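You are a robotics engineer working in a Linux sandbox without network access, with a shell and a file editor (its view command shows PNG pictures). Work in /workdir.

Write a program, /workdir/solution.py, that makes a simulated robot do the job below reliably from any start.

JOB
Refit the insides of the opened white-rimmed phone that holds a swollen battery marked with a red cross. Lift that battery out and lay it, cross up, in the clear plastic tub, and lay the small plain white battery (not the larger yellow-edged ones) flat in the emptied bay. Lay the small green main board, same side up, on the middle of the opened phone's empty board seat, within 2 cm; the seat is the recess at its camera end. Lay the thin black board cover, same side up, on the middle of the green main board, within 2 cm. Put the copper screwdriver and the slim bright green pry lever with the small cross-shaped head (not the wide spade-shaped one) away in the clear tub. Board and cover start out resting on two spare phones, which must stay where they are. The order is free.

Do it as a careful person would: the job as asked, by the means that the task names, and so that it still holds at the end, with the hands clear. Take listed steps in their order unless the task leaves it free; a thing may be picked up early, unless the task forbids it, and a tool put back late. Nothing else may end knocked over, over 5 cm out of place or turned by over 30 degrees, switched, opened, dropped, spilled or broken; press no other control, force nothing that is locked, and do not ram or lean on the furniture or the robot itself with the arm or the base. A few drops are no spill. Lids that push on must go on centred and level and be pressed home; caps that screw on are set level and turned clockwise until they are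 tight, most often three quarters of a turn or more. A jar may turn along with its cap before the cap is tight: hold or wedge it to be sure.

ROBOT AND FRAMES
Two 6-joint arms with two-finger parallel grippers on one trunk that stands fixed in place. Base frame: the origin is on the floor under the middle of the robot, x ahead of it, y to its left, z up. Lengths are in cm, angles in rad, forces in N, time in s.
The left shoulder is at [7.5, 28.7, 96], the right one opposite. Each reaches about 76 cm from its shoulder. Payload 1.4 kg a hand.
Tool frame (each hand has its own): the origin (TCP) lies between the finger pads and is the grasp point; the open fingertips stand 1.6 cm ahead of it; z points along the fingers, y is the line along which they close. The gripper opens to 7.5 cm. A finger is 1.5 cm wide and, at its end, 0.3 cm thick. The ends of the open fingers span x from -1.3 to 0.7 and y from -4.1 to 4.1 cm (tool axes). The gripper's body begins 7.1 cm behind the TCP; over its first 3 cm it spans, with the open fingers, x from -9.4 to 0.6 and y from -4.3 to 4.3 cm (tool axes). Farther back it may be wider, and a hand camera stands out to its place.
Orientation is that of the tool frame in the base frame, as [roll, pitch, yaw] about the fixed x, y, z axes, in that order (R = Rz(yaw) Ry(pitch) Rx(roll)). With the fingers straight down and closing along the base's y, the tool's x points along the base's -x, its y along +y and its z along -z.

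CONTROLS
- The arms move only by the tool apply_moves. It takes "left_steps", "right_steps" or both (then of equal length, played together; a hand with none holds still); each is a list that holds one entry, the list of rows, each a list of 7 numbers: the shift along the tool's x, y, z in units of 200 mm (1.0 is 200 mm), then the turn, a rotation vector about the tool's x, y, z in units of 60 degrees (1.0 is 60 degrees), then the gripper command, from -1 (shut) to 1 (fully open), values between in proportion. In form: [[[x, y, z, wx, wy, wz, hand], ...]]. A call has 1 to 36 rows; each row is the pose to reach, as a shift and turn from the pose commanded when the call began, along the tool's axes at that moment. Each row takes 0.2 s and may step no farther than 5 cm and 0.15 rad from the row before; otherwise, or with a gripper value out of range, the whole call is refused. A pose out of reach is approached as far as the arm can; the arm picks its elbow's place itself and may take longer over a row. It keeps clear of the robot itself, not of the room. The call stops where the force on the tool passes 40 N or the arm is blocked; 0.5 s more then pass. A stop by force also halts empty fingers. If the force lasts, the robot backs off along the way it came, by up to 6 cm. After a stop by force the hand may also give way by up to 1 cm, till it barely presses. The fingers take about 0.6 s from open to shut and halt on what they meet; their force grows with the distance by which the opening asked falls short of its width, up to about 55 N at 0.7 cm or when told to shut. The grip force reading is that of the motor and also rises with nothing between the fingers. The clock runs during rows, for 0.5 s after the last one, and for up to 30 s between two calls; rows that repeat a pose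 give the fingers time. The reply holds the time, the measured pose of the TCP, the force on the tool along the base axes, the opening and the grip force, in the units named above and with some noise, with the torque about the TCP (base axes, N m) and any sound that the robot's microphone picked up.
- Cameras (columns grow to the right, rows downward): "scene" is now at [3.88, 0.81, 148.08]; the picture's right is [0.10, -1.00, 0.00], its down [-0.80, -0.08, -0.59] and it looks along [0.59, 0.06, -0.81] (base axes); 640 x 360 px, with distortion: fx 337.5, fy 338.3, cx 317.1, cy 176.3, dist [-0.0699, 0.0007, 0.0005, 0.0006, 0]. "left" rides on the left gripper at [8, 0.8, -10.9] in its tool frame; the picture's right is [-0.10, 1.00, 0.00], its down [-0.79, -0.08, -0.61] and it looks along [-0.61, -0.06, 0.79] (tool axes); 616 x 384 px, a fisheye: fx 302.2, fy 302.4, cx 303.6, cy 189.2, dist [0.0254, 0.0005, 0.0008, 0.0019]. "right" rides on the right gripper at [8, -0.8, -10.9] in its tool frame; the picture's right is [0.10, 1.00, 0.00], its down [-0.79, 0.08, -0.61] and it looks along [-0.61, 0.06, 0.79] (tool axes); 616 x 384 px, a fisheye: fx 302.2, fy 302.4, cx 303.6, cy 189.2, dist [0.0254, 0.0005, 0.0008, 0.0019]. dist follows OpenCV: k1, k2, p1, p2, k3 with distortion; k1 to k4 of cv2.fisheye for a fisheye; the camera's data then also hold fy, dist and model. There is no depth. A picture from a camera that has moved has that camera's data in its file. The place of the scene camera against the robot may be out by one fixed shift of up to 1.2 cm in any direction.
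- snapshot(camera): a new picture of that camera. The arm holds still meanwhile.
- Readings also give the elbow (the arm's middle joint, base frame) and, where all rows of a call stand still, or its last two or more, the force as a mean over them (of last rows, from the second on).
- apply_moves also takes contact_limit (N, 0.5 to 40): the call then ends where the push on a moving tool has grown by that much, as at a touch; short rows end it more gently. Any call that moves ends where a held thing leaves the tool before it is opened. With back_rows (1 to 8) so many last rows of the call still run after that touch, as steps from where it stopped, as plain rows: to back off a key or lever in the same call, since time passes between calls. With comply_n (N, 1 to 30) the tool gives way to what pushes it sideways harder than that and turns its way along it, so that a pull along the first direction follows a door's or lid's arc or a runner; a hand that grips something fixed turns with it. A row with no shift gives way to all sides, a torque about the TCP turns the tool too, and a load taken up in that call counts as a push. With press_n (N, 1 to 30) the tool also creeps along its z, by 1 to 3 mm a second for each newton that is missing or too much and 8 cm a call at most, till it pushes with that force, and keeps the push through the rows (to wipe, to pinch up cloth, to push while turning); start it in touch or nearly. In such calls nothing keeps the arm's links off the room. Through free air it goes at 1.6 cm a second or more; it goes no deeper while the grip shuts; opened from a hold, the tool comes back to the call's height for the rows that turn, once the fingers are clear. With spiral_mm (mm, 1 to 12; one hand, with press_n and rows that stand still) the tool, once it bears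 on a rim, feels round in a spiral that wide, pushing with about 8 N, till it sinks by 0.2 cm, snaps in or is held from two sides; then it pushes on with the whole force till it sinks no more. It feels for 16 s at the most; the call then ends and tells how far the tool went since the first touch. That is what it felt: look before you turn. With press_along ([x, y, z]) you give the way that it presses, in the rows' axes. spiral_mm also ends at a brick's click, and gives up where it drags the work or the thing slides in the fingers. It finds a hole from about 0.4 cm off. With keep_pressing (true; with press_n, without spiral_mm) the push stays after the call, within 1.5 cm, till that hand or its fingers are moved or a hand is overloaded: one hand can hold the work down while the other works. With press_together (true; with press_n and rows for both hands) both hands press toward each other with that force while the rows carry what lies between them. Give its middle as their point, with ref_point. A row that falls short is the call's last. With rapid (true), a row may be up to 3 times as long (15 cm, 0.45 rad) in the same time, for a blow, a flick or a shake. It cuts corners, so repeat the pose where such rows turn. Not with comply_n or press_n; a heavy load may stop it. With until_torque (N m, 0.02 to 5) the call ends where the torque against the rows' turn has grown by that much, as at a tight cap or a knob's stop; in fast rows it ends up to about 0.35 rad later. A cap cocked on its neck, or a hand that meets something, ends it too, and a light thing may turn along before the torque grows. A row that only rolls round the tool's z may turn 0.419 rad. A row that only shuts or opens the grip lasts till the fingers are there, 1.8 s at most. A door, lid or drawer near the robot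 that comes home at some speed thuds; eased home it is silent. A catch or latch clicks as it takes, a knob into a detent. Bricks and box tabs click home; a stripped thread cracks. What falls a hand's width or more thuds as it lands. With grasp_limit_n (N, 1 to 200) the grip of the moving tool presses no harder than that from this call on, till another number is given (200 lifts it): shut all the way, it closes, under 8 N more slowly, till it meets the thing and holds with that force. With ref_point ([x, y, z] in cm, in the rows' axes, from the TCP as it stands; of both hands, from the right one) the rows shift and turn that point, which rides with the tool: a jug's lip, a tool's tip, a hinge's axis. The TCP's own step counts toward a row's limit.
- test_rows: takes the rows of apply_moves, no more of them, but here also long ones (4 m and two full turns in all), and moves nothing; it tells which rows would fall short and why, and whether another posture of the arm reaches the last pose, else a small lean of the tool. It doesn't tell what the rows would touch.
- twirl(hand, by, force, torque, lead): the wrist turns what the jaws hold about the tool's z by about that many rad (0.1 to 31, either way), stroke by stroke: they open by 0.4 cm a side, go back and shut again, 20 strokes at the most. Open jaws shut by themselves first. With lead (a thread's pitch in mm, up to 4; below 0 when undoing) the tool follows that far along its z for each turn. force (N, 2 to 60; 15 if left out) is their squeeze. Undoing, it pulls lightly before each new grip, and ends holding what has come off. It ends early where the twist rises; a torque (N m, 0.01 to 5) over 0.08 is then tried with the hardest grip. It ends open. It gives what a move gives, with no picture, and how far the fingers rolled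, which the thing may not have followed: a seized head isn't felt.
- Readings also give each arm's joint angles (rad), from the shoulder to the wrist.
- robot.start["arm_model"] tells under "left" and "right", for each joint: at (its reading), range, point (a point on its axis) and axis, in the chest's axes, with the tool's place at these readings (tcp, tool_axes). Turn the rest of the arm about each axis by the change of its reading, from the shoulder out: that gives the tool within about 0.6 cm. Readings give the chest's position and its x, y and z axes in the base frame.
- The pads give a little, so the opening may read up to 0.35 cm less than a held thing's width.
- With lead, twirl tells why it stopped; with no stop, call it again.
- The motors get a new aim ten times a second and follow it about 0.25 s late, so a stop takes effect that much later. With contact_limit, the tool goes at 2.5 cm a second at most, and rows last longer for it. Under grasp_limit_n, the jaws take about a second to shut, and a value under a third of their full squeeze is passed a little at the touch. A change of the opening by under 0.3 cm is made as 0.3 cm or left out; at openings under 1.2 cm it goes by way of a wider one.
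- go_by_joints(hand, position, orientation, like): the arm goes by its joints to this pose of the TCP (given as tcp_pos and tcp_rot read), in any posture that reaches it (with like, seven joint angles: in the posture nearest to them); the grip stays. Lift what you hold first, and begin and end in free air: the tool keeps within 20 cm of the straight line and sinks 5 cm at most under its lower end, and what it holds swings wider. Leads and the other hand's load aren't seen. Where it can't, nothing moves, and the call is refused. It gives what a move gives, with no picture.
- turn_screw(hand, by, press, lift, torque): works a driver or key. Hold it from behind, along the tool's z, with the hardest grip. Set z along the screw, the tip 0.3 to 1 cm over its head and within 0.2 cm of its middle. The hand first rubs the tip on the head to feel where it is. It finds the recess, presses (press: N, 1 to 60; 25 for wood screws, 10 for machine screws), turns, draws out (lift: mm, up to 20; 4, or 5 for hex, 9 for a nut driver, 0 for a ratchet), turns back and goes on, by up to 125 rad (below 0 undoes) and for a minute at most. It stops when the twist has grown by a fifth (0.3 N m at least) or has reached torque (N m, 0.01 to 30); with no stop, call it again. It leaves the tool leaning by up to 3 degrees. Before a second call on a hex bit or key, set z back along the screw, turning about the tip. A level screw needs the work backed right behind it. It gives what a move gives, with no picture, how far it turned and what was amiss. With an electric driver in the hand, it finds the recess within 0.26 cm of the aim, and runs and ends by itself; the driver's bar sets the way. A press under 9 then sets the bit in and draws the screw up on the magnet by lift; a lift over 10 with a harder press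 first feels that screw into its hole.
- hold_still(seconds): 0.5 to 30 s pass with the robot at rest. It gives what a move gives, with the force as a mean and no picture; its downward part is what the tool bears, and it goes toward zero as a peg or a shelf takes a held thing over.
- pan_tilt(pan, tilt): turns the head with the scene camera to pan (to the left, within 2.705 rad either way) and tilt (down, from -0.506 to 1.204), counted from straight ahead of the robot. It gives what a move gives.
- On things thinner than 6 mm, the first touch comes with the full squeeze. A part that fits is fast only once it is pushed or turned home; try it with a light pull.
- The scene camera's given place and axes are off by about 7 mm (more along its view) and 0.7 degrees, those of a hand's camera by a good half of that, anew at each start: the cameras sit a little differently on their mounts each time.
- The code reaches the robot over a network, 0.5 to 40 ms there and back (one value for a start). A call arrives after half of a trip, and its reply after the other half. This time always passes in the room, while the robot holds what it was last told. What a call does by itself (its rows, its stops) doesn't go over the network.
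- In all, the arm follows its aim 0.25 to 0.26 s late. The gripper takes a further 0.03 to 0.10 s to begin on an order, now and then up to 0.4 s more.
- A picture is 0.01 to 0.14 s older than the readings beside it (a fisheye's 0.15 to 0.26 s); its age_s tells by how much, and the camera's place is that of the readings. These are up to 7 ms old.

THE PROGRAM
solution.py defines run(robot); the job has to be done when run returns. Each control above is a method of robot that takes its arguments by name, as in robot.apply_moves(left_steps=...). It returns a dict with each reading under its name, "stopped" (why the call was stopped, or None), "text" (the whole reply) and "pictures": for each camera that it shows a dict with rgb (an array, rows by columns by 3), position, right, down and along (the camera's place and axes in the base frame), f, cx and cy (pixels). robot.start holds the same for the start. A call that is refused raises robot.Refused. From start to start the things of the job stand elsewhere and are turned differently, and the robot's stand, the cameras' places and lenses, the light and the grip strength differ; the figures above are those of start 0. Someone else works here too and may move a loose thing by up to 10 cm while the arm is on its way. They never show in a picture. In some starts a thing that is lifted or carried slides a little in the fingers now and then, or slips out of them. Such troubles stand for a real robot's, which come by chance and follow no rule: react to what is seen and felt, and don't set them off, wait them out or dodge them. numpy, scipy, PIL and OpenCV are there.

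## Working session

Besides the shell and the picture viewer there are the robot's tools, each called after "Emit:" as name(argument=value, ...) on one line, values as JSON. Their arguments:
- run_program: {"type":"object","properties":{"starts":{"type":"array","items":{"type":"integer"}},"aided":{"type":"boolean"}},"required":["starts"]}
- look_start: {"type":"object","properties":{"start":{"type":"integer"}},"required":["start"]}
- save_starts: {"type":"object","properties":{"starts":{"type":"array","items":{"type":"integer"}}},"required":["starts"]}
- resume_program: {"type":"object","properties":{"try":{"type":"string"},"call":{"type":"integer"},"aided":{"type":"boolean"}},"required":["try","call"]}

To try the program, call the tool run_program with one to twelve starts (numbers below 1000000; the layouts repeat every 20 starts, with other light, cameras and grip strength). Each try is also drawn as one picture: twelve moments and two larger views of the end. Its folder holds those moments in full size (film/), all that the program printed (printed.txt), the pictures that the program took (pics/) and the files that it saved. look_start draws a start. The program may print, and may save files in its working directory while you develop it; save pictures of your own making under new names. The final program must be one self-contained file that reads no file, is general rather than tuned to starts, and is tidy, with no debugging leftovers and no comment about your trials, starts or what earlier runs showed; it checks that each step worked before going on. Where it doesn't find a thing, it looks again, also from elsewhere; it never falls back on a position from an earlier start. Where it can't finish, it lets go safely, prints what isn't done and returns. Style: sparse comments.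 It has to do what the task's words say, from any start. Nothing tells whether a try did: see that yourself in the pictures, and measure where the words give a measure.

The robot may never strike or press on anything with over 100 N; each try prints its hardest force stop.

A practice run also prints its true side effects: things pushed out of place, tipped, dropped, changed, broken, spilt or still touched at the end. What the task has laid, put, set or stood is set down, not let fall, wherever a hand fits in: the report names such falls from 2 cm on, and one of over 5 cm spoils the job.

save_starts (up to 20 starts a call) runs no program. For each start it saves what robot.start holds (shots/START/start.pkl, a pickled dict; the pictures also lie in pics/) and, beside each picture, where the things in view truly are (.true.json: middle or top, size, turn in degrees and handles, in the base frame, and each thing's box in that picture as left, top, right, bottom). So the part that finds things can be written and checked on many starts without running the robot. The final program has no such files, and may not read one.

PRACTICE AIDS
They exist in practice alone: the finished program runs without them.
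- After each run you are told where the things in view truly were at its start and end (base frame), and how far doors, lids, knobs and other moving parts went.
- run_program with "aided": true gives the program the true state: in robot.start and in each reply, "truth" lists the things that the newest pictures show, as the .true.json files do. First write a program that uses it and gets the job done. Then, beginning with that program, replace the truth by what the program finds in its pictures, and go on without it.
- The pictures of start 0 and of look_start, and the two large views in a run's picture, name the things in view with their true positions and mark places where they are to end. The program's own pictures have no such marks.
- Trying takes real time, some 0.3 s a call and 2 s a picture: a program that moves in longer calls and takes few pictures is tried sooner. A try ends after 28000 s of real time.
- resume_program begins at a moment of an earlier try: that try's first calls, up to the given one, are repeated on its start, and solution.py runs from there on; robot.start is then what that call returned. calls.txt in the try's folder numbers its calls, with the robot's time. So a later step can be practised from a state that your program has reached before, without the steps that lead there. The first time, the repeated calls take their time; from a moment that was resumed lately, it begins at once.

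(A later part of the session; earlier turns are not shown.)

```bash
cd /workdir/dev; ls; wc -l src/*; cat src/10_geometry.py src/40_arm.py
```

```text
b1.py
b2.py
b3.py
b4.py
b5.py
ba0.py
ba1.py
build.sh
cam0.py
e1.py
ed.py
ev.py
evshow.py
exp1.py
exp2.py
exp3.py
exp_base.py
fing.pkl
fing.py
fr.py
fr2.py
fr3.py
fr4.py
kin.py
lib.py
mv.py
o0
o1
pics.py
pl.py
s1.py
sc.py
show.py
src
t.py
t2.py
t3.py
t4.py
tab.py
tb.py
tr.py
v8.pkl
wrap.py
  127 src/10_geometry.py
  187 src/20_view.py
  375 src/30_shapes.py
  255 src/40_arm.py
  192 src/50_bench.py
  418 src/60_job.py
 1554 total
"""Refit an opened phone: swap its battery, lay in board and cover, stow two tools.

Lengths are in cm, angles in rad, forces in N.
"""
from collections import Counter, namedtuple
from contextlib import suppress
from dataclasses import dataclass, replace
from functools import partial
from itertools import product

import cv2
import numpy as np
from scipy.spatial.transform import Rotation

TABLE = 76.0
UP = np.array([0.0, 0.0, 1.0])
SIDE = {"left": 1, "right": -1}
TOOLS = ("screwdriver", "pry lever")
PLATES = ("swollen battery", "white battery", "main board", "board cover")
FULL_GAP = 7.5
# Midway between the two fingertip corners that face the hand camera (tool frame).
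TIP = np.array([0.6, 0.0, 1.6])
# Tolerances of a hand's pose, in the order of miss().
FINE = np.array([0.07, 0.07, 0.15, 0.012, 0.02, 0.01])
CENTRED = np.array([0.3, 0.1, 0.3, 0.007, 0.02, 0.025])
ROUGH = np.array([0.3, 0.3, 0.4, 0.02, 0.03, 0.04])


class Failed(Exception):
    """A step did not work."""


class Unreachable(Failed):
    def __init__(self, name):
        super().__init__(f"no hand can take the {name} to its place")


class Lost(Failed):
    def __init__(self, name):
        super().__init__(f"the {name} is not where it was")
        self.thing = name


# ---------------------------------------------------------------- geometry

def rotation(vector):
    return cv2.Rodrigues(np.asarray(vector, float))[0]


def rotvec(matrix):
    return Rotation.from_matrix(matrix).as_rotvec()


def wrap(angle, period=2 * np.pi):
    return (angle + period / 2) % period - period / 2


def norm(vectors):
    return np.linalg.norm(vectors, axis=-1)


def squared(axes):
    """The rotation matrix nearest to these three axes."""
    u, _, v = np.linalg.svd(np.array(axes, float).T)
    return u @ v


class Frame:
    """A rigid pose."""

    def __init__(self, p=(0, 0, 0), R=None):
        self.p = np.array(p, float)
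        self.R = np.eye(3) if R is None else R

    def __matmul__(self, other):
        return Frame(self(other.p), self.R @ other.R)

    def __call__(self, points):
        return np.asarray(points, float) @ self.R.T + self.p

    def inverse(self):
        return Frame(-self.p @ self.R, self.R.T)

    def shifted(self, shift):
        return Frame(self.p + shift, self.R)

    def nudged(self, step):
        return Frame(self.p + step[:3], rotation(step[3:]) @ self.R)

    def step_to(self, other):
        return np.r_[other.p - self.p, rotvec(other.R @ self.R.T)]

    @property
    def yaw(self):
        return np.arctan2(self.R[1, 0] - self.R[0, 1], self.R[0, 0] + self.R[1, 1])

    @property
    def tilt(self):
        return np.arccos(np.clip(self.R[2, 2], -1, 1))


def lying(x, y, z, yaw=0.0):
    return Frame((x, y, z), rotation(UP * yaw))


def pointing(p, yaw, lean):
    """The hand with its fingers down, leaning away from its camera."""
    return Frame(p, rotation(UP * yaw) @ rotation((0, -lean, 0)) @ np.diag([-1.0, 1.0, -1.0]))


def depth_inside(points, pose, size, radius=0.7):
    """How far points lie inside the rounded outline of a thing, seen from above."""
    beyond = abs(pose.inverse()(points)[..., :2]) - size[:2] / 2 + radius
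    return radius - norm(np.maximum(beyond, 0)) - np.minimum(beyond.max(-1), 0)


def tip_height(hand):
    return hand([TIP, TIP * (-1, 1, 1)])[:, 2].min()


def miss(hand, goal):
    """The fingertips' step to their goal, along and about the heading, the closing line and the vertical."""
    across = goal.R[:, 1] * (1, 1, 0)
    step = [goal(TIP) - hand(TIP), hand.step_to(goal)[3:]]
    return (step @ squared([np.cross(across, UP), across, UP])).ravel()


# ---------------------------------------------------------------- the arms

def twists(axes, arms):
    return np.vstack([np.cross(axes, arms).T, axes.T])


class Chain:
    """The kinematics of one arm."""

    ELBOW, STRAIGHT = 2, 0.3

    def __init__(self, model, chest):
        self.used = norm(np.array(model["axis"])) > 0.5
        self.home, limits, points, axes = (np.array(model[k])[self.used] for k in ("at", "range", "point", "axis"))
        self.low, self.high = limits.T
        self.points, self.axes = chest(points), axes / norm(axes)[:, None] @ chest.R.T
        self.tool = chest @ Frame(model["tcp"], squared(model["tool_axes"]))

    def forward(self, q):
        """The tool's pose, the joints' axes and a point on each."""
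        R, p, axes, points = np.eye(3), np.zeros(3), [], []
        for axis, point, angle in zip(self.axes, self.points, q - self.home):
            axes.append(R @ axis)
            points.append(R @ point + p)
            R = R @ rotation(axis * angle)
            p = points[-1] - R @ point
        return Frame(p, R) @ self.tool, np.array(axes), np.array(points)

    def solve(self, pose, q=None):
        q = self.home if q is None else q
        scale = np.array([1, 1, 1, 20, 20, 20])
        for _ in range(20):
            tool, axes, points = self.forward(q)
            error = tool.step_to(pose) * scale
            if norm(error) < 0.004:
                return q
            J = twists(axes, tool.p - points) * scale[:, None]
            step = np.linalg.solve(J.T @ J + 0.1 * norm(error) * np.eye(6), J.T @ error)
            q = np.clip(q + step * min(1, 0.6 / abs(step).max()), self.low - 0.1, self.high + 0.1)
            q[self.ELBOW] = max(q[self.ELBOW], self.STRAIGHT)
        return None

    def room(self, q):
        """How far these joint angles are from the arm's limits."""
        if q is None:
            return -1.0
        return min((q - self.low).min(), (self.high - q).min(), 0.3 * (q[self.ELBOW] - self.STRAIGHT))


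class Drift:
    """A Kalman filter for the step from where the motors put a hand camera to where it truly is."""

    JOINTS = [0.025] * 6
    TABLE_MAP = [0.8, 0.8, 0.5, 0.005, 0.005, 0.015]
    WANDER = np.array([0.25, 0.25, 0.25, 0.008, 0.008, 0.008])
    PLAY = np.array([0.06, 0.06, 0.06, 0.002, 0.002, 0.002])

    def __init__(self, chain):
        self.chain, self.q = chain, chain.home
        self.state = np.zeros(18)
        self.doubt = np.diag(np.r_[self.JOINTS, self.TABLE_MAP, self.WANDER] ** 2)

    def terms(self, q, camera):
        _, axes, points = self.chain.forward(q)
        H = np.c_[twists(axes, camera.p - points), np.eye(6, 3), twists(np.eye(3), camera.p - UP * TABLE), np.eye(6)]
        return H, np.r_[np.ones(12), np.full(6, np.exp(-norm(q - self.q)))]

    def apply(self, q, camera):
        H, keep = self.terms(q, camera)
        return camera.nudged(H @ (keep * self.state))

    def advance(self, q, camera):
        """Moves on to these joint angles and gives the covariance of the camera's pose."""
        H, keep = self.terms(q, camera)
        self.q, self.state, self.doubt = q, keep * self.state, self.doubt * np.outer(keep, keep)
        self.doubt[12:, 12:] += np.diag((1 - keep[-1] ** 2) * self.WANDER ** 2 + self.PLAY ** 2)
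        return H @ self.doubt @ H.T

    def learn(self, camera, view):
        H, _ = self.terms(self.q, camera)
        surprise = camera.step_to(view.pose) - H @ self.state
        self.state += self.doubt @ H.T @ np.linalg.solve(H @ self.doubt @ H.T, surprise)
        self.doubt = np.linalg.inv(np.linalg.inv(self.doubt) + H.T @ view.certainty @ H)


class Arm:
    """One arm. Its methods take and give true poses of the tool."""

    # How far friction lets each joint trail its command.
    SLACK = np.array([3, 10, 2.5, 2, 4.5, 4.5]) * 1e-3

    def __init__(self, robot, side):
        self.robot, self.side = robot, side
        start = robot.start
        self.chain = Chain(start["arm_model"][side], Frame(start["chest position"], squared(start["chest axes"])))
        self.drift = Drift(self.chain)
        self.note(start)
        self.command, self.opening, self.load = self.q, FULL_GAP, None
        # After a stop the commanded pose is unknown (adrift) until the arm is parked.
        self.parked, self.adrift = False, True
        self.mount = self.reading.inverse() @ View(start["pictures"][side]).given

    def note(self, reply):
        turn = Rotation.from_euler("xyz", reply[self.side + "_tcp_rot"]).as_matrix()
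        self.reading = Frame(reply[self.side + "_tcp_pos"], turn)
        self.gap = reply[self.side + "_finger_gap"]
        angles = np.array(reply[self.side + "_joint angles"])[self.chain.used]
        q = self.chain.solve(self.reading, angles)
        self.q = angles if q is None else q

    def true_pose(self, q):
        return self.drift.apply(q, self.chain.forward(q)[0] @ self.mount) @ self.mount.inverse()

    @property
    def pose(self):
        return self.true_pose(self.q)

    def joints_for(self, pose, q=None):
        """The joint readings at which the tool truly has this pose, or None."""
        if q is None:
            q = self.chain.solve(pose.shifted(0.08 * (self.chain.points[0] - pose.p)))
        for _ in range(3):
            if q is not None:
                q = self.chain.solve(pose.nudged(self.true_pose(q).step_to(self.chain.forward(q)[0])), q)
        return q

    def reaches(self, pose, room):
        return self.chain.room(self.joints_for(pose)) > room

    def eased(self, pose):
        """The pose, leaning outward about the fingertips or drawn in as far as the reach demands."""
        tip = pose(TIP)
        outward = (tip - self.chain.points[0]) * (1, 1, 0)
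        outward /= norm(outward)
        for k in range(30):
            if self.reaches(pose, 0.05):
                return pose
            if k < 20 and -pose.R[2, 2] > np.cos(0.85):
                R = rotation(0.04 * np.cross(outward, UP)) @ pose.R
                pose = Frame(tip - R @ TIP, R)
            else:
                pose = pose.shifted(-outward)
        raise Failed(f"the {self.side} arm cannot reach {tip.round()}")

    def send(self, commands, **options):
        for first in range(0, len(commands), 36):
            part, origin = commands[first:first + 36], self.chain.forward(self.command)[0].inverse()
            steps = [origin @ self.chain.forward(q)[0] for q in part]
            grip = 2 * self.opening / FULL_GAP - 1
            rows = [np.r_[step.p / 20, rotvec(step.R) * 3 / np.pi, grip].tolist() for step in steps]
            reply = self.robot.apply_moves(**{self.side + "_steps": [rows]}, **options)
            self.note(reply)
            self.command, self.parked = part[-1], False
            if reply["stopped"] or "out of reach" in reply["text"] or abs(self.q - self.command).max() > 0.2:
                self.command, self.adrift = self.q, True
                if "left the tool" in reply["text"]:
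                    self.load = None
                raise Failed(f"the {self.side} arm stopped short: {reply['stopped']}")

    def path_to(self, poses, pace):
        """Joint angles row by row, with the tool on the straight way from pose to pose."""
        path = [self.q]
        for pose in poses:
            start, goal = path[-1], self.joints_for(pose)
            if self.chain.room(goal) < 0.02:
                raise Failed(f"the {self.side} arm cannot reach {pose.p.round()}")
            a, b = (self.chain.forward(q)[0].p for q in (start, goal))
            rows = int(max(1.5 * norm(b - a) / pace, norm(goal - start) / 0.085)) + 1
            for t in np.arange(1, rows + 1) / rows:
                t = 0.5 * t + 0.5 * t * t * (3 - 2 * t)
                q = start + t * (goal - start)
                tool = self.chain.forward(q)[0]
                for share in (1, 0.5, 0):
                    straight = self.chain.solve(tool.shifted((a + t * (b - a) - tool.p) * (share, share, 1)), q)
                    if self.chain.room(straight) > 0.02:
                        q = straight
                        break
                path.append(q)
        return path[1:]

    def trailing(self, lag, step):
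        return np.clip(lag - 3 * step, -self.SLACK, self.SLACK)

    def go(self, *poses, pace=4.0, rest=0):
        """Runs through these poses, leading each joint by what friction holds it back."""
        q, lag, commands = self.q, self.q - self.command, []
        for goal in self.path_to(poses, pace):
            q, lag = goal, self.trailing(lag, goal - q)
            commands.append(q - lag)
        self.send(commands + commands[-1:] * rest)

    def is_at(self, pose, within):
        return (abs(miss(self.pose, pose)) < within).all()

    def settle(self, pose, within):
        """Goes to a pose and corrects until each coordinate is within its tolerance."""
        if not self.is_at(pose, ROUGH):
            self.go(pose, pace=1.5, rest=3)
        goal, sag = self.path_to([pose], np.inf)[-1], 0.0
        for k in range(10):
            if self.is_at(pose, within):
                break
            sag += (goal - self.q) / (k + 3)
            self.send([goal + sag - self.trailing(self.q + sag - self.command, goal - self.q)] * 4)

    def rise(self, height, pace=2.0, rest=0):
        self.go(self.eased(self.pose.shifted(UP * height)), pace=pace, rest=rest)

    def lower(self, goal, beyond, push=0.6):
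        """Goes down over the goal until the hand stays behind its command by push."""
        for depth in np.arange(0.4, beyond + push + 0.6, 0.6):
            before = self.pose.p[2]
            self.go(goal.shifted(-UP * depth), pace=0.35, rest=2)
            trace("    lower", depth, miss(self.pose, goal) * DEG)
            if before - self.pose.p[2] < 0.15 and self.pose.p[2] > goal.p[2] - depth + push:
                break

    def set_fingers(self, opening, rows=3, **options):
        self.opening = float(np.clip(opening, 0, FULL_GAP))
        self.send([self.command] * rows, **options)

    def grip(self, force):
        for _ in range(4):
            before = self.gap
            self.set_fingers(0, grasp_limit_n=force)
            if before - self.gap < 0.06:
                break

    def release(self, by):
        self.load = None
        for _ in range(4):
            self.set_fingers(self.gap + by)
            if self.gap > self.opening - 0.22:
                break
            # Fingers that spread against the walls of a recess would lift it along.
            trace("   WEDGED", self.gap, self.opening)
            self.set_fingers(self.gap)
            self.rise(0.35, pace=0.3)

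    def park(self):
        if not self.parked:
            if self.pose(TIP)[2] < TABLE + 9:
                self.rise(TABLE + 10 - self.pose(TIP)[2], pace=4.0)
            sign = SIDE[self.side]
            pose = pointing((22, 44 * sign, 100), 0.3 * sign, 0)
            turn = Rotation.from_matrix(pose.R).as_euler("xyz")
            self.note(self.robot.go_by_joints(hand=self.side, position=pose.p.tolist(), orientation=turn.tolist()))
            self.command, self.parked, self.adrift = self.chain.solve(pose), True, False

    def picture(self):
        view = View(self.robot.snapshot(camera=self.side)["pictures"][self.side])
        view.q, view.gap = self.q, self.gap
        return view
```

```bash
cd /workdir/dev; cat src/60_job.py
```

```text
# ---------------------------------------------------------------- the job

ENDS, SIDES = (0.0, np.pi), (np.pi / 2, -np.pi / 2)
# turns: of the hand against the thing; along: where it is pinched; spare: extra opening; force: of the grip.
Grip = namedtuple("Grip", "turns along spare force")
GRIPS = {
    "swollen battery": Grip(ENDS, 0.0, 0.8, 12),
    "screwdriver": Grip(ENDS, -0.5, 1.8, 15),
    "pry lever": Grip(ENDS, 0.3, 1.8, 12),
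    "white battery": Grip(ENDS, 0.0, 0.8, 12),
    "main board": Grip(ENDS + SIDES, 0.0, 0.9, 8),
    "board cover": Grip(ENDS + SIDES, 0.0, 0.6, 8),
}
AFTER = {"white battery": "swollen battery", "board cover": "main board"}
LEANS = np.radians([0, 6, 12, 18, 24, 29, 34, 38, 42, 46, -7, -14, -21])
# A pose at which a thing may end, in the frame of another thing or of the table (None).
Goal = namedtuple("Goal", "cost anchor pose")


@dataclass
class Plan:
    cost: float
    arm: Arm
    grasp: Frame
    width: float
    source: Frame
    goal: Goal

    @property
    def held(self):
        return -0.4 < self.arm.gap - self.width < 0.2


def pinch(point, turn, lean):
    """The hand's pose that has the lowest part of its fingertips at this point."""
    hand = pointing((0, 0, 0), turn, lean)
    corners = hand([TIP, TIP * (-1, 1, 1)])
    share = np.clip(0.5 + 4 * lean, 0, 1)
    return hand.shifted(point - np.r_[(share * corners[0] + (1 - share) * corners[1])[:2], corners[:, 2].min()])


class Job:
    def __init__(self, robot):
        self.robot, self.bench = robot, Bench(robot)
        self.poses, self.finished = self.bench.poses, self.bench.carriers
        self.misses = Counter()

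    def resolve(self, goal):
        return self.poses[goal.anchor] @ goal.pose if goal.anchor else goal.pose

    def over(self, name, points):
        return depth_inside(points, self.poses[name], SHAPES[name].size)

    def goals(self, name):
        if name == "white battery":
            return [Goal(0, "phone", BAY)]
        if name == "main board":
            return [Goal(1.5 * (turn in ENDS), "phone", SEAT @ lying(0, 0, 0, turn)) for turn in SIDES + ENDS]
        if name == "board cover":
            return [Goal(0, "phone", SEAT @ lying(0, 0, 0.2, turn)) for turn in ENDS]
        if name == "swollen battery":
            return [Goal(2 * abs(y) + 0.2 * abs(x), "tub", lying(x, y, TUB_FILL, turn))
                    for x, y, turn in product((0, -2.5, 2.5), (0, -1.2, 1.2), ENDS + SIDES)]
        stowed = [self.poses["tub"].inverse()(self.poses[other].p)[1] for other in TOOLS if other in self.finished]
        goals = []
        for y, turn, roll in product((-3.9, 3.9, -3.3, 3.3), ENDS, (0, -0.15, 0.15, -0.3, 0.3, -0.5, 0.5)):
            taken = any(abs(y - other) < 1.2 for other in stowed)
            pose = lying(0, y, TUB_FILL + 0.15 + 0.3 * taken, turn) @ Frame(R=rotation((roll, 0, 0)))
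            goals.append(Goal(2 * (3.9 - abs(y)) + 6 * roll ** 2 + taken, "tub", pose))
        return goals

    def seating(self, view):
        """How clear a picture is, and whether it has the white battery's corners where a seated one's are."""
        shape, to_bay = SHAPES["white battery"], (self.bench.spot(view, "phone", trust=0.7) @ BAY).inverse()
        found = Sighting(view, shape, self.bench.spot(view, "white battery", 0.7, tracking=True), Sighting.LOOSE)
        pose, eye = to_bay @ found.pose, to_bay(view.pose.p)
        rays, corners = shape.solid(pose)[1::2] - eye, shape.solid(Frame())[1::2]
        apparent = eye + rays * ((corners - eye) / rays)[:, 2:]
        trace("   off", found.score, pose.p, np.degrees(pose.yaw), np.degrees(pose.tilt), (apparent - corners)[:, 0], (apparent - corners)[:, 1])
        return found.score, abs(apparent - corners).max() < BAY_PLAY + (0.06 if pose.tilt < 0.022 else -0.04)

    def seated(self):
        """Whether the white battery lies flat in the bay; glare or a no calls for a look from elsewhere."""
        place = self.poses["white battery"].p
        if self.over("phone", place) < 2:
            return False
        verdicts = [self.seating(self.bench.seen_in["white battery"])]
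        for yaw in (0.8, 0.0):
            clarity, flat = max(verdicts)
            if clarity < 0.75 or not (flat or len(verdicts) > 1):
                verdicts.append(self.seating(self.bench.inspect(place, yaw, height=4)))
        return max(verdicts)[1]

    def in_place(self, name, within):
        pose = self.poses[name]
        if name == "white battery":
            return self.seated()
        if name in ("main board", "board cover"):
            below = self.poses["main board"] if name == "board cover" else self.poses["phone"] @ SEAT
            trace("   off", pose.p - below.p)
            return norm((pose.p - below.p)[:2]) < within
        return self.over("tub", SHAPES[name].solid(pose)).min() > 0.1 and pose.tilt < 0.2

    # ---- planning

    def footing_cost(self, name, hand, width):
        """Whether a finger would meet the edge of a phone as it closes."""
        phones = [(spare, SHAPES["spare phone"].size) for spare in self.bench.spares]
        cost = 0.0
        for phone, sign in product(phones + [(self.poses["phone"], SHAPES["phone"].size)], (-1, 1)):
            shut, wide = (depth_inside(hand([(x, sign * gap / 2, 1.6) for x in (0, 0.6)]), *phone).max()
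                          for gap in (width, width + GRIPS[name].spare))
            cost += 2 * ramp(shut, -0.4, -0.1) * ramp(wide, 0.35, 0.1)
        return cost

    def workable(self, arm, hand, gap, room=0.13):
        x, y, z = (hand.inverse() @ self.poses["tub"])(SHAPES["tub"].points).T
        back = 1.6 - z
        touching = (back > -0.5) & (x < 1.1) & (x > -1.2 - 0.9 * back) & (abs(y) < gap / 2 + 0.6 + 0.3 * back)
        touching |= norm(np.c_[x, y, z] - arm.mount.p) < 4
        return not touching.any() and arm.reaches(hand, room)

    def plan(self, name, pose, goals, limit=np.inf):
        """The cheapest way to take a thing from this pose to one of the goals, or None."""
        grip, size, options = GRIPS[name], SHAPES[name].size, []
        for turn, lean, shift in product(grip.turns, LEANS, (0, -1, 1) if name == "main board" else (0,)):
            width = {"pry lever": 0.7}.get(name, size[int(turn in ENDS)])
            grasp = pinch((grip.along + shift * np.cos(turn), shift * np.sin(turn), 0), turn, lean)
            cost = (8 if lean > 0 else 20) * lean ** 2 + 0.3 * abs(shift) + self.footing_cost(name, pose @ grasp, width)
            cost += self.misses[name, width]
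            for arm in self.bench.arms:
                far = 0.01 * norm(pose.p - arm.chain.points[0]) + 0.1 * arm.parked
                options += [Plan(cost + far + goal.cost, arm, grasp, width, pose, goal) for goal in goals]
        can_pick = {}
        for plan in sorted(options, key=lambda plan: plan.cost):
            if plan.cost > limit:
                break
            if (plan.arm, plan.grasp) not in can_pick:
                can_pick[plan.arm, plan.grasp] = self.workable(plan.arm, pose @ plan.grasp, plan.width + grip.spare)
            if can_pick[plan.arm, plan.grasp]:
                if self.workable(plan.arm, self.resolve(plan.goal) @ plan.grasp, plan.width):
                    return plan
        return None

    def free_places(self, name):
        """Places on the table near the phone with room for a thing and the fingers."""
        others = [(pose, SHAPES[other].size) for other, pose in self.poses.items() if other != name]
        others += [(pose, SHAPES["spare phone"].size) for pose in self.bench.spares]
        middle = self.bench.cloth.middle
        places = plane_grid(middle[:2] - (7, 32), middle[:2] + (12, 32), 1.0, TABLE).reshape(-1, 3)
        room = np.min([-depth_inside(places, *other) for other in others], axis=0)
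        places, kept = places[room > 5.6], []
        for place in places[np.argsort(norm(places - self.poses["phone"].p))]:
            if all(norm(place - other) > 9 for other in kept):
                kept.append(place)
        return kept[:4]

    def route(self, name):
        """A direct plan, or else one that first lays the thing where it can be gripped anew."""
        pose, goals = self.poses[name], self.goals(name)
        best = self.plan(name, pose, goals)
        for place in self.free_places(name) if best is None or best.cost > 5 else ():
            for turn in np.arange(8) * np.pi / 4:
                stop = lying(*place, self.poses["phone"].yaw + turn)
                limit = min(best.cost - 3.5, 4.5) if best else 4.5
                onward = self.plan(name, stop, goals, limit)
                first = onward and self.plan(name, pose, [Goal(onward.cost + 3, None, stop)], best.cost if best else 12)
                best = first or best
            if best and not best.goal.anchor:
                break
        if best is None:
            raise Unreachable(name)
        trace("  plan", name, best.arm.side, best.cost, "lean", np.degrees(np.arcsin(-best.grasp.R[2, 0])), "width", best.width, best.goal.anchor, best.goal.pose.p, best.goal.pose.yaw)
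        return best

    # ---- handling

    @staticmethod
    def hover(arm, goal, aim, height, within):
        """Brings the hand to a height over the goal, which aim() finds anew in a fresh picture."""
        for k in range(6):
            arm.settle(goal.shifted(UP * height), within)
            goal = aim()
            trace("   hover", miss(arm.pose, goal.shifted(UP * height)) * DEG)
            if arm.is_at(goal.shifted(UP * height), (1.3 + 0.3 * k) * within):
                break
        return goal

    def touch_down(self, arm, goal, aim, height, within, beyond, push=0.6):
        for k in range(4):
            arm.lower(self.hover(arm, goal, aim, height, within), beyond, push)
            goal = aim()
            trace("   touch", miss(arm.pose, goal) * DEG, "tip", arm.pose(TIP))
            if arm.is_at(goal, (1.8 + 0.3 * k) * within + (0, 0, np.inf, np.inf, np.inf, 0)):
                break
        return goal

    def pick(self, name):
        """Lifts a thing and gives the plan for it."""
        bench, grip = self.bench, GRIPS[name]
        plan = self.route(name)
        for _ in range(4):
            arm, expected = plan.arm, self.poses[name]
            arm.opening = FULL_GAP
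            bench.travel(arm, (expected @ plan.grasp).shifted(UP * 5))
            pose = bench.spot(bench.look(arm), name)
            if norm(pose.p - expected.p) < 2 and abs(wrap(pose.yaw - expected.yaw)) < 0.15:
                if self.workable(arm, pose @ plan.grasp, plan.width + grip.spare, 0.06):
                    break
            plan = self.route(name)
        else:
            raise Failed(f"the {name} does not stay in sight")

        def aim():
            found = bench.spot(bench.look(arm), name, trust=0.5, tracking=True)
            if norm(found.p - pose.p) > 2:
                raise Failed(f"the {name} has moved")
            return found @ plan.grasp

        # Little of a battery stands out of the bay, so the fingertips have to bear firmly on the ledges.
        in_bay = "battery" in name and self.over("phone", pose.p) > 2.5
        arm.opening = min(plan.width + grip.spare, FULL_GAP)
        within = ROUGH if name in TOOLS else CENTRED
        goal = self.touch_down(arm, pose @ plan.grasp, aim, SHAPES[name].size[2] + 0.8, within, 0.5, 0.6 + 0.9 * in_bay)
        if miss(arm.pose, goal)[2] > 0.6:
            arm.settle(goal.shifted(-0.25 * UP), np.minimum(within, 0.15))
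        arm.grip(grip.force)
        trace("   gripped", arm.gap)
        if not plan.held:
            self.misses[name, plan.width] += 1
            raise Failed(f"the fingers missed the {name}")
        # What the fingertips stand on tells the thing's height better than a picture does.
        pose = self.poses[name]
        felt = tip_height(arm.pose) - 0.2 * in_bay - pose.p[2]
        arm.load = arm.pose.inverse() @ pose.shifted(UP * felt * (abs(felt) < 0.35 or name in TOOLS))
        arm.rise(0.6, pace=0.15)
        arm.rise(1.2, pace=1.0)
        trace("   lifted", arm.gap, felt)
        return plan

    def look_loaded(self, name, plan):
        """Takes a picture, notes how the thing sits in the fingers and gives the rest of the view."""
        arm, shape = plan.arm, SHAPES[name]
        self.poses[name] = arm.pose @ arm.load
        if not plan.held:
            raise Failed(f"the {name} has slipped out")
        view = self.bench.look(arm)
        self.poses[name] = arm.pose @ arm.load
        found = Sighting(view, shape, self.poses[name])
        leeway = (1, 1, 0.15, 0.08 if name in PLATES else 1e-3, 0.08, 0.1)
        slid = self.bench.near(view, name, leeway, self.poses[name].p[2], 1.0)
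        trace("    flat/slid", found.score, slid.score, found.pose.step_to(slid.pose) * DEG)
        if slid.score > 1.35 * found.score:
            found = slid
        trace_sighting(self.bench, name, found, "held")
        if found.score > 0.6 * Bench.SURE[name]:
            self.poses[name], arm.load = found.pose, arm.pose.inverse() @ found.pose
        return view.without([shape.solid(self.poses[name], 0.1)], 1)

    def ferry(self, arm, name, goal):
        """Carries a thing to above its goal, as low as can be and round the tub if it doesn't go there."""
        start, end = arm.pose(TIP), goal(TIP)
        aside = np.cross(end - start, UP) / (norm(end - start) + 1e-6)
        for shift in (0, 3, -3, 6, -6, 9, -9):
            via = (start + end) / 2 + shift * aside
            if self.over("tub", np.linspace([start, via], [via, end], 12)).max() < -norm(SHAPES[name].size) / 2 - 0.8:
                height = 2.6
                break
        else:
            shift, height = 0, SHAPES["tub"].size[2] + 0.7
        hang = max(hand(TIP)[2] - min(SHAPES[name].solid(hand @ arm.load)[:, 2].min(), tip_height(hand))
                   for hand in (arm.pose, goal))
        height += TABLE + hang
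        self.bench.travel(arm, goal.shifted(UP * (height - end[2])), height, 2.5, shift * aside)

    def place(self, name, plan):
        arm, bench, anchor = plan.arm, self.bench, plan.goal.anchor

        def hand_for(goal):
            return self.resolve(goal) @ arm.load.inverse()

        def aim(tracking=True):
            view = self.look_loaded(name, plan)
            if anchor:
                bench.spot(view, anchor, 0.5 if tracking else 0.7, tracking)
            return arm.eased(hand_for(plan.goal))

        self.look_loaded(name, plan)
        goal = hand_for(plan.goal)
        choices = [plan.goal] + sorted(self.goals(name) if anchor else [], key=lambda other: other.cost)
        for _ in range(4):
            self.ferry(arm, name, goal)
            aim(tracking=False)
            plan.goal = next((other for other in choices if self.workable(arm, hand_for(other), plan.width, 0.05)), plan.goal)
            goal = arm.eased(hand_for(plan.goal))
            if norm(miss(arm.pose, goal)[:2]) < 1.2:
                break
        if self.over("phone", goal(TIP)) > 0:
            # The fingers have no room in the phone's recesses, so they stop at its rim.
            goal = self.hover(arm, goal, aim, 1.3, ROUGH)
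            height = max(TABLE + SHAPES["phone"].size[2] + 0.15 - tip_height(goal), 0.1)
            self.hover(arm, goal, aim, height, FINE if "battery" in name else FINE * (1.6, 2, 1.2, 1.5, 1.5, 1.5))
        elif anchor and name in TOOLS:
            # Bearing down beside the middle would tip what lies in the tub.
            self.hover(arm, self.hover(arm, goal, aim, 1.3, ROUGH), aim, 0, np.minimum(ROUGH, 0.2))
        else:
            self.touch_down(arm, goal, aim, 1.3, ROUGH, 1.4)
        held = arm.pose @ arm.load
        self.poses[name] = lying(*held.p[:2], bench.ground(held.p), held.yaw)
        arm.release(0.5)
        arm.rise(1.0, pace=0.5)
        arm.rise(3.5, rest=2)
        arm.release(FULL_GAP)
        view = bench.look(arm)
        if anchor:
            bench.spot(view, anchor, trust=0.5, tracking=True)
        # A tool may roll out of sight inside the tub.
        with suppress(Lost if anchor and name in TOOLS else ()):
            bench.spot(view, name, trust=0.7, tracking=True)

    def let_go(self):
        """Sets down whatever a hand still holds and lifts the hands clear."""
        for arm in self.bench.arms:
            if arm.parked:
                continue
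            with suppress(Failed, self.robot.Refused):
                if arm.load and arm.gap > 0.3:
                    arm.lower(arm.pose, 8)
            with suppress(Failed, self.robot.Refused):
                if arm.opening == 0:
                    arm.release(0.8)
                arm.rise(max(TABLE + 7 - arm.pose(TIP)[2], 0.5))
            if arm.adrift:
                arm.park()

    def carry(self, name):
        plan = self.pick(name)
        try:
            self.place(name, plan)
        except Lost:
            if plan.arm.load:
                self.place(name, replace(plan, goal=Goal(0, None, plan.source)))
            raise
        finally:
            if plan.arm.opening == 0:
                held = plan.arm.pose @ plan.grasp.inverse()
                self.poses[name] = lying(*held.p[:2], TABLE + 0.5, held.yaw)

    def transfer(self, name, lost):
        """Works on a thing until it is seen in its place; lost lists what has to be looked for first."""
        unreachable = 0
        for attempt in range(10):
            try:
                if not lost:
                    self.carry(name)
                while lost:
                    self.bench.find(lost[0])
                    del lost[0]
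                if self.in_place(name, 0.8 if attempt < 3 else 1.5):
                    self.finished[name] = self.goals(name)[0].anchor
                    return
            except (Failed, self.robot.Refused) as trouble:
                print(f"{name}: {trouble}")
                trace("TROUBLE", name, trouble)
                self.let_go()
                unreachable += isinstance(trouble, Unreachable)
                if lost or unreachable > 1:
                    return
                lost = list(dict.fromkeys([getattr(trouble, "thing", name), name]))

    def review(self):
        """Looks at the phone and the tub once more and gives the things that have left their places."""
        gone = []
        for anchor in set(self.finished.values()):
            view = self.bench.inspect(self.poses[anchor].p, height=7)
            try:
                self.bench.spot(view, anchor, trust=0.7)
            except Lost:
                self.bench.find(anchor)
            for name in PLATES + TOOLS:
                covered = name == "main board" and "board cover" in self.finished
                if self.finished.get(name) == anchor and not covered:
                    before = self.poses[name]
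                    try:
                        shift = self.bench.spot(self.bench.seen_in[anchor], name, 0.5, tracking=True).p - before.p
                        gone += [name] * bool(norm(shift[:2]) > 1 and not self.in_place(name, 1.5))
                    except Lost:
                        gone += [name] * (name in PLATES)
        trace("review", gone)
        return gone

    def run(self):
        self.bench.survey()
        gone = []
        for _ in range(2):
            for name in GRIPS:
                if name not in self.finished and (name not in AFTER or AFTER[name] in self.finished):
                    trace("=====", name)
                    self.transfer(name, [name] * (name in gone))
            gone = self.review()
            for name in gone:
                del self.finished[name]
            if not gone:
                break


def run(robot):
    job = Job(robot)
    try:
        job.run()
    except (Failed, robot.Refused) as trouble:
        print("Stopped:", trouble)
        job.let_go()
    for arm in job.bench.arms:
        with suppress(Failed, robot.Refused):
            arm.park()
    left = [name for name in GRIPS if name not in job.finished]
    print("Not done: " + ", ".join(left) if left else "All six things are in place.")
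```

```bash
cd /workdir/dev; cat src/50_bench.py; cat build.sh wrap.py ed.py
```

```text
# ---------------------------------------------------------------- what lies where

class Bench:
    """Keeps track of the things on the table, in the frame of the first scene picture."""

    START_HEIGHT = {"tub": 0, "white battery": 0, "main board": 1, "board cover": 1, "pry lever": 0}
    # The score from which a sighting in a hand picture is believed.
    SURE = {"phone": 0.45, "tub": 0.55, "swollen battery": 0.5, "white battery": 0.55,
            "main board": 0.45, "board cover": 0.48, "screwdriver": 0.4, "pry lever": 0.35}

    def __init__(self, robot):
        self.robot = robot
        self.arms = [Arm(robot, side) for side in SIDE]
        self.poses, self.carriers, self.seen_in, self.spares = {}, {}, {}, []
        self.cloth = self.area = None

    def solids(self):
        return ([SHAPES[name].solid(pose, 0.6) for name, pose in self.poses.items()]
                + [SHAPES["spare phone"].solid(pose, 0.8) for pose in self.spares])

    def ground(self, place):
        """Roughly the height at which something would lie at this place."""
        stands = [(self.poses["tub"], "tub", 1.4), (self.poses["phone"], "phone", 0.4)]
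        stands += [(spare, "spare phone", 1.0) for spare in self.spares]
        return TABLE + max(top if depth_inside(place, pose, SHAPES[name].size) > 0 else 0.1 for pose, name, top in stands)

    def scene(self):
        for arm in self.arms:
            arm.park()
        view = View(self.robot.snapshot(camera="scene")["pictures"]["scene"])
        if self.cloth:
            view.pose = view.given @ self.cloth.view.given.inverse() @ self.cloth.view.pose
        return view

    def locate(self, arm, view):
        """The view without the gripper, at the camera's true pose."""
        view = view.without(gripper_solids(view.gap), 4, arm.mount)
        camera = arm.chain.forward(view.q)[0] @ arm.mount
        doubt = arm.drift.advance(view.q, camera)
        guess = arm.drift.apply(view.q, camera)
        self.cloth.locate(view, self.solids(), guess, doubt)
        arm.drift.learn(camera, view)
        trace_view(self, arm, view, guess)
        return view

    def look(self, arm):
        return self.locate(arm, arm.picture())

    def travel(self, arm, goal, height=TABLE + 7, pace=4.0, detour=(0, 0, 0)):
        """Takes a hand to the goal, crossing the table with the fingertips at this height or above."""
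        for other in self.arms:
            if other is not arm:
                other.park()
        way = []
        if norm(miss(arm.pose, goal) * (1, 1, 0, 6, 6, 6)) > 2:
            way = [arm.eased(pose.shifted(UP * max(height - pose(TIP)[2], 0))) for pose in (arm.pose, goal)]
            if norm(detour) > 1:
                halfway = arm.true_pose(np.mean([arm.joints_for(pose) for pose in way], axis=0))
                way.insert(1, arm.eased(halfway.shifted((way[0](TIP) + way[1](TIP)) / 2 + detour - halfway(TIP))))
        arm.go(*way, arm.eased(goal), pace=pace, rest=2)

    def survey(self):
        """Finds the things, and the true places of the cameras."""
        for pan, tilt in ((-0.1, 1.05), (0.3, 0.9), (-0.5, 0.9)):
            self.robot.pan_tilt(pan=pan, tilt=tilt)
            scene = self.scene()
            phone = search(scene, SHAPES["loaded phone"], (20, -40), (75, 40), TABLE)[0]
            if phone.score > 0.4:
                break
        else:
            raise Failed("the opened phone is not in sight")
        middle = phone.pose.p
        self.area = np.maximum(middle[:2] - (16, 48), (18, -65)), np.minimum(middle[:2] + (21, 40), (78, 65))
        self.poses.update({"phone": phone.pose, "swollen battery": phone.pose @ BAY})
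        beside = scene.without(self.solids(), 1)
        for name, height in self.START_HEIGHT.items():
            self.poses[name] = search(beside, SHAPES[name], *self.area, TABLE + height)[0].pose
        for name in ("main board", "board cover"):
            place = self.poses[name].p[:2]
            self.spares.append(search(scene, SHAPES["spare phone"], place - 5, place + 5, TABLE)[0].pose)
        self.cloth = Cloth(scene.without(self.solids(), 2), middle)
        views = self.calibrate([shot for arm in self.arms for shot in self.tour(arm)])
        # The screwdriver is too slim for the head's camera.
        self.poses["screwdriver"] = self.leads("screwdriver", views[-3:])[0].pose

    def tour(self, arm):
        """Pictures of the phone and of what lies on this arm's side of it."""
        sign, middle = SIDE[arm.side], self.poses["phone"].p
        for offset, yaw, opening in (((-2, 15 * sign, 13), 0.0, FULL_GAP), ((-4, 11 * sign, 9), -0.5 * sign, 2.5),
                                     ((-1, 0, 6.5), 0.0, FULL_GAP)):
            arm.opening = opening
            self.travel(arm, pointing(middle + offset, yaw, 0))
            yield arm, arm.picture()

    def calibrate(self, shots):
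        for arm in self.arms:
            arm.mount = fit_mount([view for owner, view in shots if owner is arm], arm.mount)
        views = [view for view in (self.locate(*shot) for shot in shots) if view.alike]
        self.cloth.level(views, self.solids())
        # The phone's known size tells the true height of the cameras.
        ratios, weights = [1.0], [0.012 ** -2]
        for view in views:
            phone, height = self.near(view, "phone", Sighting.LEVEL, TABLE), view.pose.p[2] - TABLE
            if phone.score > self.SURE["phone"] and phone.seen > 0.6:
                ratios.append((view.pose.p[2] - phone.pose.p[2]) / height)
                weights.append((0.003 * (norm(view.pose.p - phone.pose.p) / 18) ** 3 / phone.seen ** 2) ** -2)
        trace("scale", (np.array(ratios) - 1) * 100, 100 * np.array(weights) ** -0.5)
        self.cloth.rescale(np.average(ratios, weights=weights), self.poses["phone"].p)
        for arm in self.arms:
            arm.drift = Drift(arm.chain)
        return [self.locate(*shot) for shot in shots]

    def near(self, view, name, leeway, z, reach=1.5, turn=0.12):
        """The best sighting of a thing round the place where it was last seen."""
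        shape, pose, merit = SHAPES[name], self.poses[name], partial(self.merit, name)
        yaws = pose.yaw + np.array([-1, 1]) * min(turn, shape.period / 2)
        found = search(view, shape, pose.p[:2] - reach, pose.p[:2] + reach, z, yaws, leeway)
        best = max(*found, Sighting(view, shape, pose, leeway), key=merit)
        best = max(best, Sighting(view, shape, best.pose, leeway), key=merit)
        if name in PLATES and leeway == Sighting.LEVEL:
            tilted = Sighting(view, shape, Sighting(view, shape, best.pose, Sighting.LOOSE).pose, Sighting.LOOSE)
            if tilted.pose.tilt > 0.07 and merit(tilted) > max(1.2 * merit(best), self.SURE[name]):
                return tilted
        return best

    def merit(self, name, sighting):
        """The score, less if the thing would float."""
        pose = sighting.pose
        if any(arm.load for arm in self.arms) or name not in PLATES:
            return sighting.score
        return sighting.score * ramp(abs(pose.p[2] - self.ground(pose.p)) - 3 * pose.tilt, 2.9, 0.4)

    def note(self, name, pose):
        for rider, carrier in self.carriers.items():
            if carrier == name:
                self.poses[rider] = pose @ self.poses[name].inverse() @ self.poses[rider]
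        self.poses[name] = pose

    def spot(self, view, name, trust=1.0, tracking=False):
        """Finds a thing in a hand picture, also if it has been moved, and notes its pose."""
        leeway, sure, last = Sighting.LEVEL if name in PLATES else Sighting.FLAT, self.SURE[name], self.poses[name]
        z = self.ground(last.p) if name in PLATES + TOOLS else TABLE
        self.poses[name] = lying(*last.p[:2], last.p[2] if name in PLATES else z, last.yaw)
        found = self.near(view, name, leeway, z)
        trace_sighting(self, name, found, "near")
        score = self.merit(name, found)
        if score < (0.6 if tracking else 1.3) * sure:
            moved = self.near(view, name, leeway, z, 11, np.pi)
            trace_sighting(self, name, moved, "wide")
            if self.merit(name, moved) > max(sure, 1.1 * score) and (moved.seen > 0.75 or name not in PLATES + TOOLS):
                found, score = moved, moved.score
        if score < trust * sure:
            raise Lost(name)
        self.note(name, found.pose)
        self.seen_in[name] = view
        return found.pose

    def leads(self, name, views):
        """Where a thing might be, likeliest first."""
        found = [sighting for view in views for sighting in search(view, SHAPES[name], *self.area, TABLE + 0.3)]
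        work = self.poses["phone"].p
        found.sort(key=lambda sighting: 0.005 * norm(sighting.pose.p - work) - self.merit(name, sighting))
        return [a for i, a in enumerate(found) if all(norm(a.pose.p - b.pose.p) > 4 for b in found[:i])]

    def inspect(self, place, yaw=0.0, height=9.0):
        """A picture of a place from above, by the nearer hand."""
        arm = min(self.arms, key=lambda arm: norm(place[:2] - arm.chain.points[0, :2]) + 6 * arm.parked)
        arm.opening = FULL_GAP
        self.travel(arm, pointing((*place[:2], TABLE + height), -yaw * SIDE[arm.side], 0))
        return self.look(arm)

    def find(self, name):
        """Looks for a lost thing: where it was, where the head sees its like, then all over the table."""
        def places():
            last = self.poses[name].p
            yield last, 0.0
            for lead in self.leads(name, [self.scene()])[:3]:
                yield lead.pose.p, 0.0
            yield last, 0.9
            for place in plane_grid(self.area[0] + 9, self.area[1] - 4, 16.0, TABLE).reshape(-1, 3):
                yield place, 0.0

        known = self.poses[name]
        for place, yaw in places():
            with suppress(Failed):
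                view = self.inspect(place, yaw)
                self.poses[name] = lying(*place[:2], self.ground(place), known.yaw)
                return self.spot(view, name)
            self.poses[name] = known
        raise Failed(f"the {name} is nowhere to be seen")


cd /workdir/dev
if [ "$1" = final ]; then cat src/*.py | grep -v '^ *trace\(_[a-z]*\)\?(' > ../solution.py; else cat src/*.py $2 wrap.py > ../solution.py; fi
python -c "compile(open('/workdir/solution.py').read(),'s','exec')"; wc ../solution.py


# ================================================================ dev wrapper
import pickle, sys, time, traceback
np.set_printoptions(precision=2, suppress=True, linewidth=200)
DEG = np.array([1, 1, 1, 57.3, 57.3, 57.3])
NOTES = []
class Spy:
    def __init__(s, robot):
        s.robot = robot; s.start = robot.start; s.Refused = robot.Refused; s.log = [('start', {}, robot.start)]
    def __getattr__(s, name):
        def call(**kw):
            r = getattr(s.robot, name)(**kw); s.log.append((name, kw, r))
            extra = {k: v for k, v in r.items() if k not in s.start and 'mean' not in k and 'allow' not in k and k != 'taken' and 'stop' not in k}
            if extra or r.get('stopped'): trace('!!', name, str(r.get('stopped'))[:70], extra)
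            return r
        return call
def trace(*a):
    print('[%d]' % (len(SPY.log) - 1), *[round(float(x), 2) if isinstance(x, (float, np.floating)) else x for x in a], file=OUT)
def pack(f): return None if f is None else (f.p, f.R)
def trace_view(bench, arm, view, guess):
    idx = next(i for i in range(len(SPY.log) - 1, 0, -1) if SPY.log[i][0] == 'snapshot' and np.array_equal(list(SPY.log[i][2]['pictures'].values())[0]['rgb'][:20], view.rgb[:20]))
    NOTES.append(('view', idx, arm.side, pack(view.pose), pack(arm.mount), view.gap, view.q, {k: pack(v) for k, v in bench.poses.items()}, pack(arm.load), pack(guess), pack(bench.cloth.view.pose), view.alike))
    trace('    view', idx, arm.side[0], view.alike, guess.step_to(view.pose) * DEG)
TRUE = {'phone': 'opened phone', 'tub': 'parts tub', 'white battery': 'spare battery'}
def trace_sighting(bench, name, s, tag):
    t = SPY.log[-1][2].get('truth') or []
    t = [x for x in (t if isinstance(t, list) else t['things']) if x['name'] == TRUE.get(name, name) and 'centre' in x]
    NOTES.append(('sight', len(SPY.log) - 1, name, pack(s.pose), s.score, tag))
    trace('    see', name, tag, 'score', s.score, 'seen', s.seen, s.pose.p, 'yaw', np.degrees(s.pose.yaw), 'tilt', np.degrees(s.pose.tilt), *(['true', t[0]['centre'], t[0].get('foot_top_z')] if t else []))
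_run = run
def run(robot):
    global SPY, OUT
    SPY = Spy(robot); OUT = open('out.txt', 'w', buffering=1); t = time.process_time()
    try: _run(SPY)
    finally:
        trace('cpu', time.process_time() - t); pickle.dump(SPY.log, open('log.pkl', 'wb')); pickle.dump(NOTES, open('notes.pkl', 'wb'))
class Ed:
    def __init__(s,p):
        import glob;s.p=glob.glob('/workdir/dev/src/'+p+'*')[0];s.s=open(s.p).read()
    def __call__(s,a,b):
        assert s.s.count(a)==1,(a,s.s.count(a));s.s=s.s.replace(a,b);open(s.p,'w').write(s.s)
    def between(s,a,b,new):
        assert s.s.count(a)==1,(a,s.s.count(a));i=s.s.index(a);j=s.s.index(b,i+len(a)) if b else len(s.s);s.s=s.s[:i]+new+s.s[j:];open(s.p,'w').write(s.s)
```

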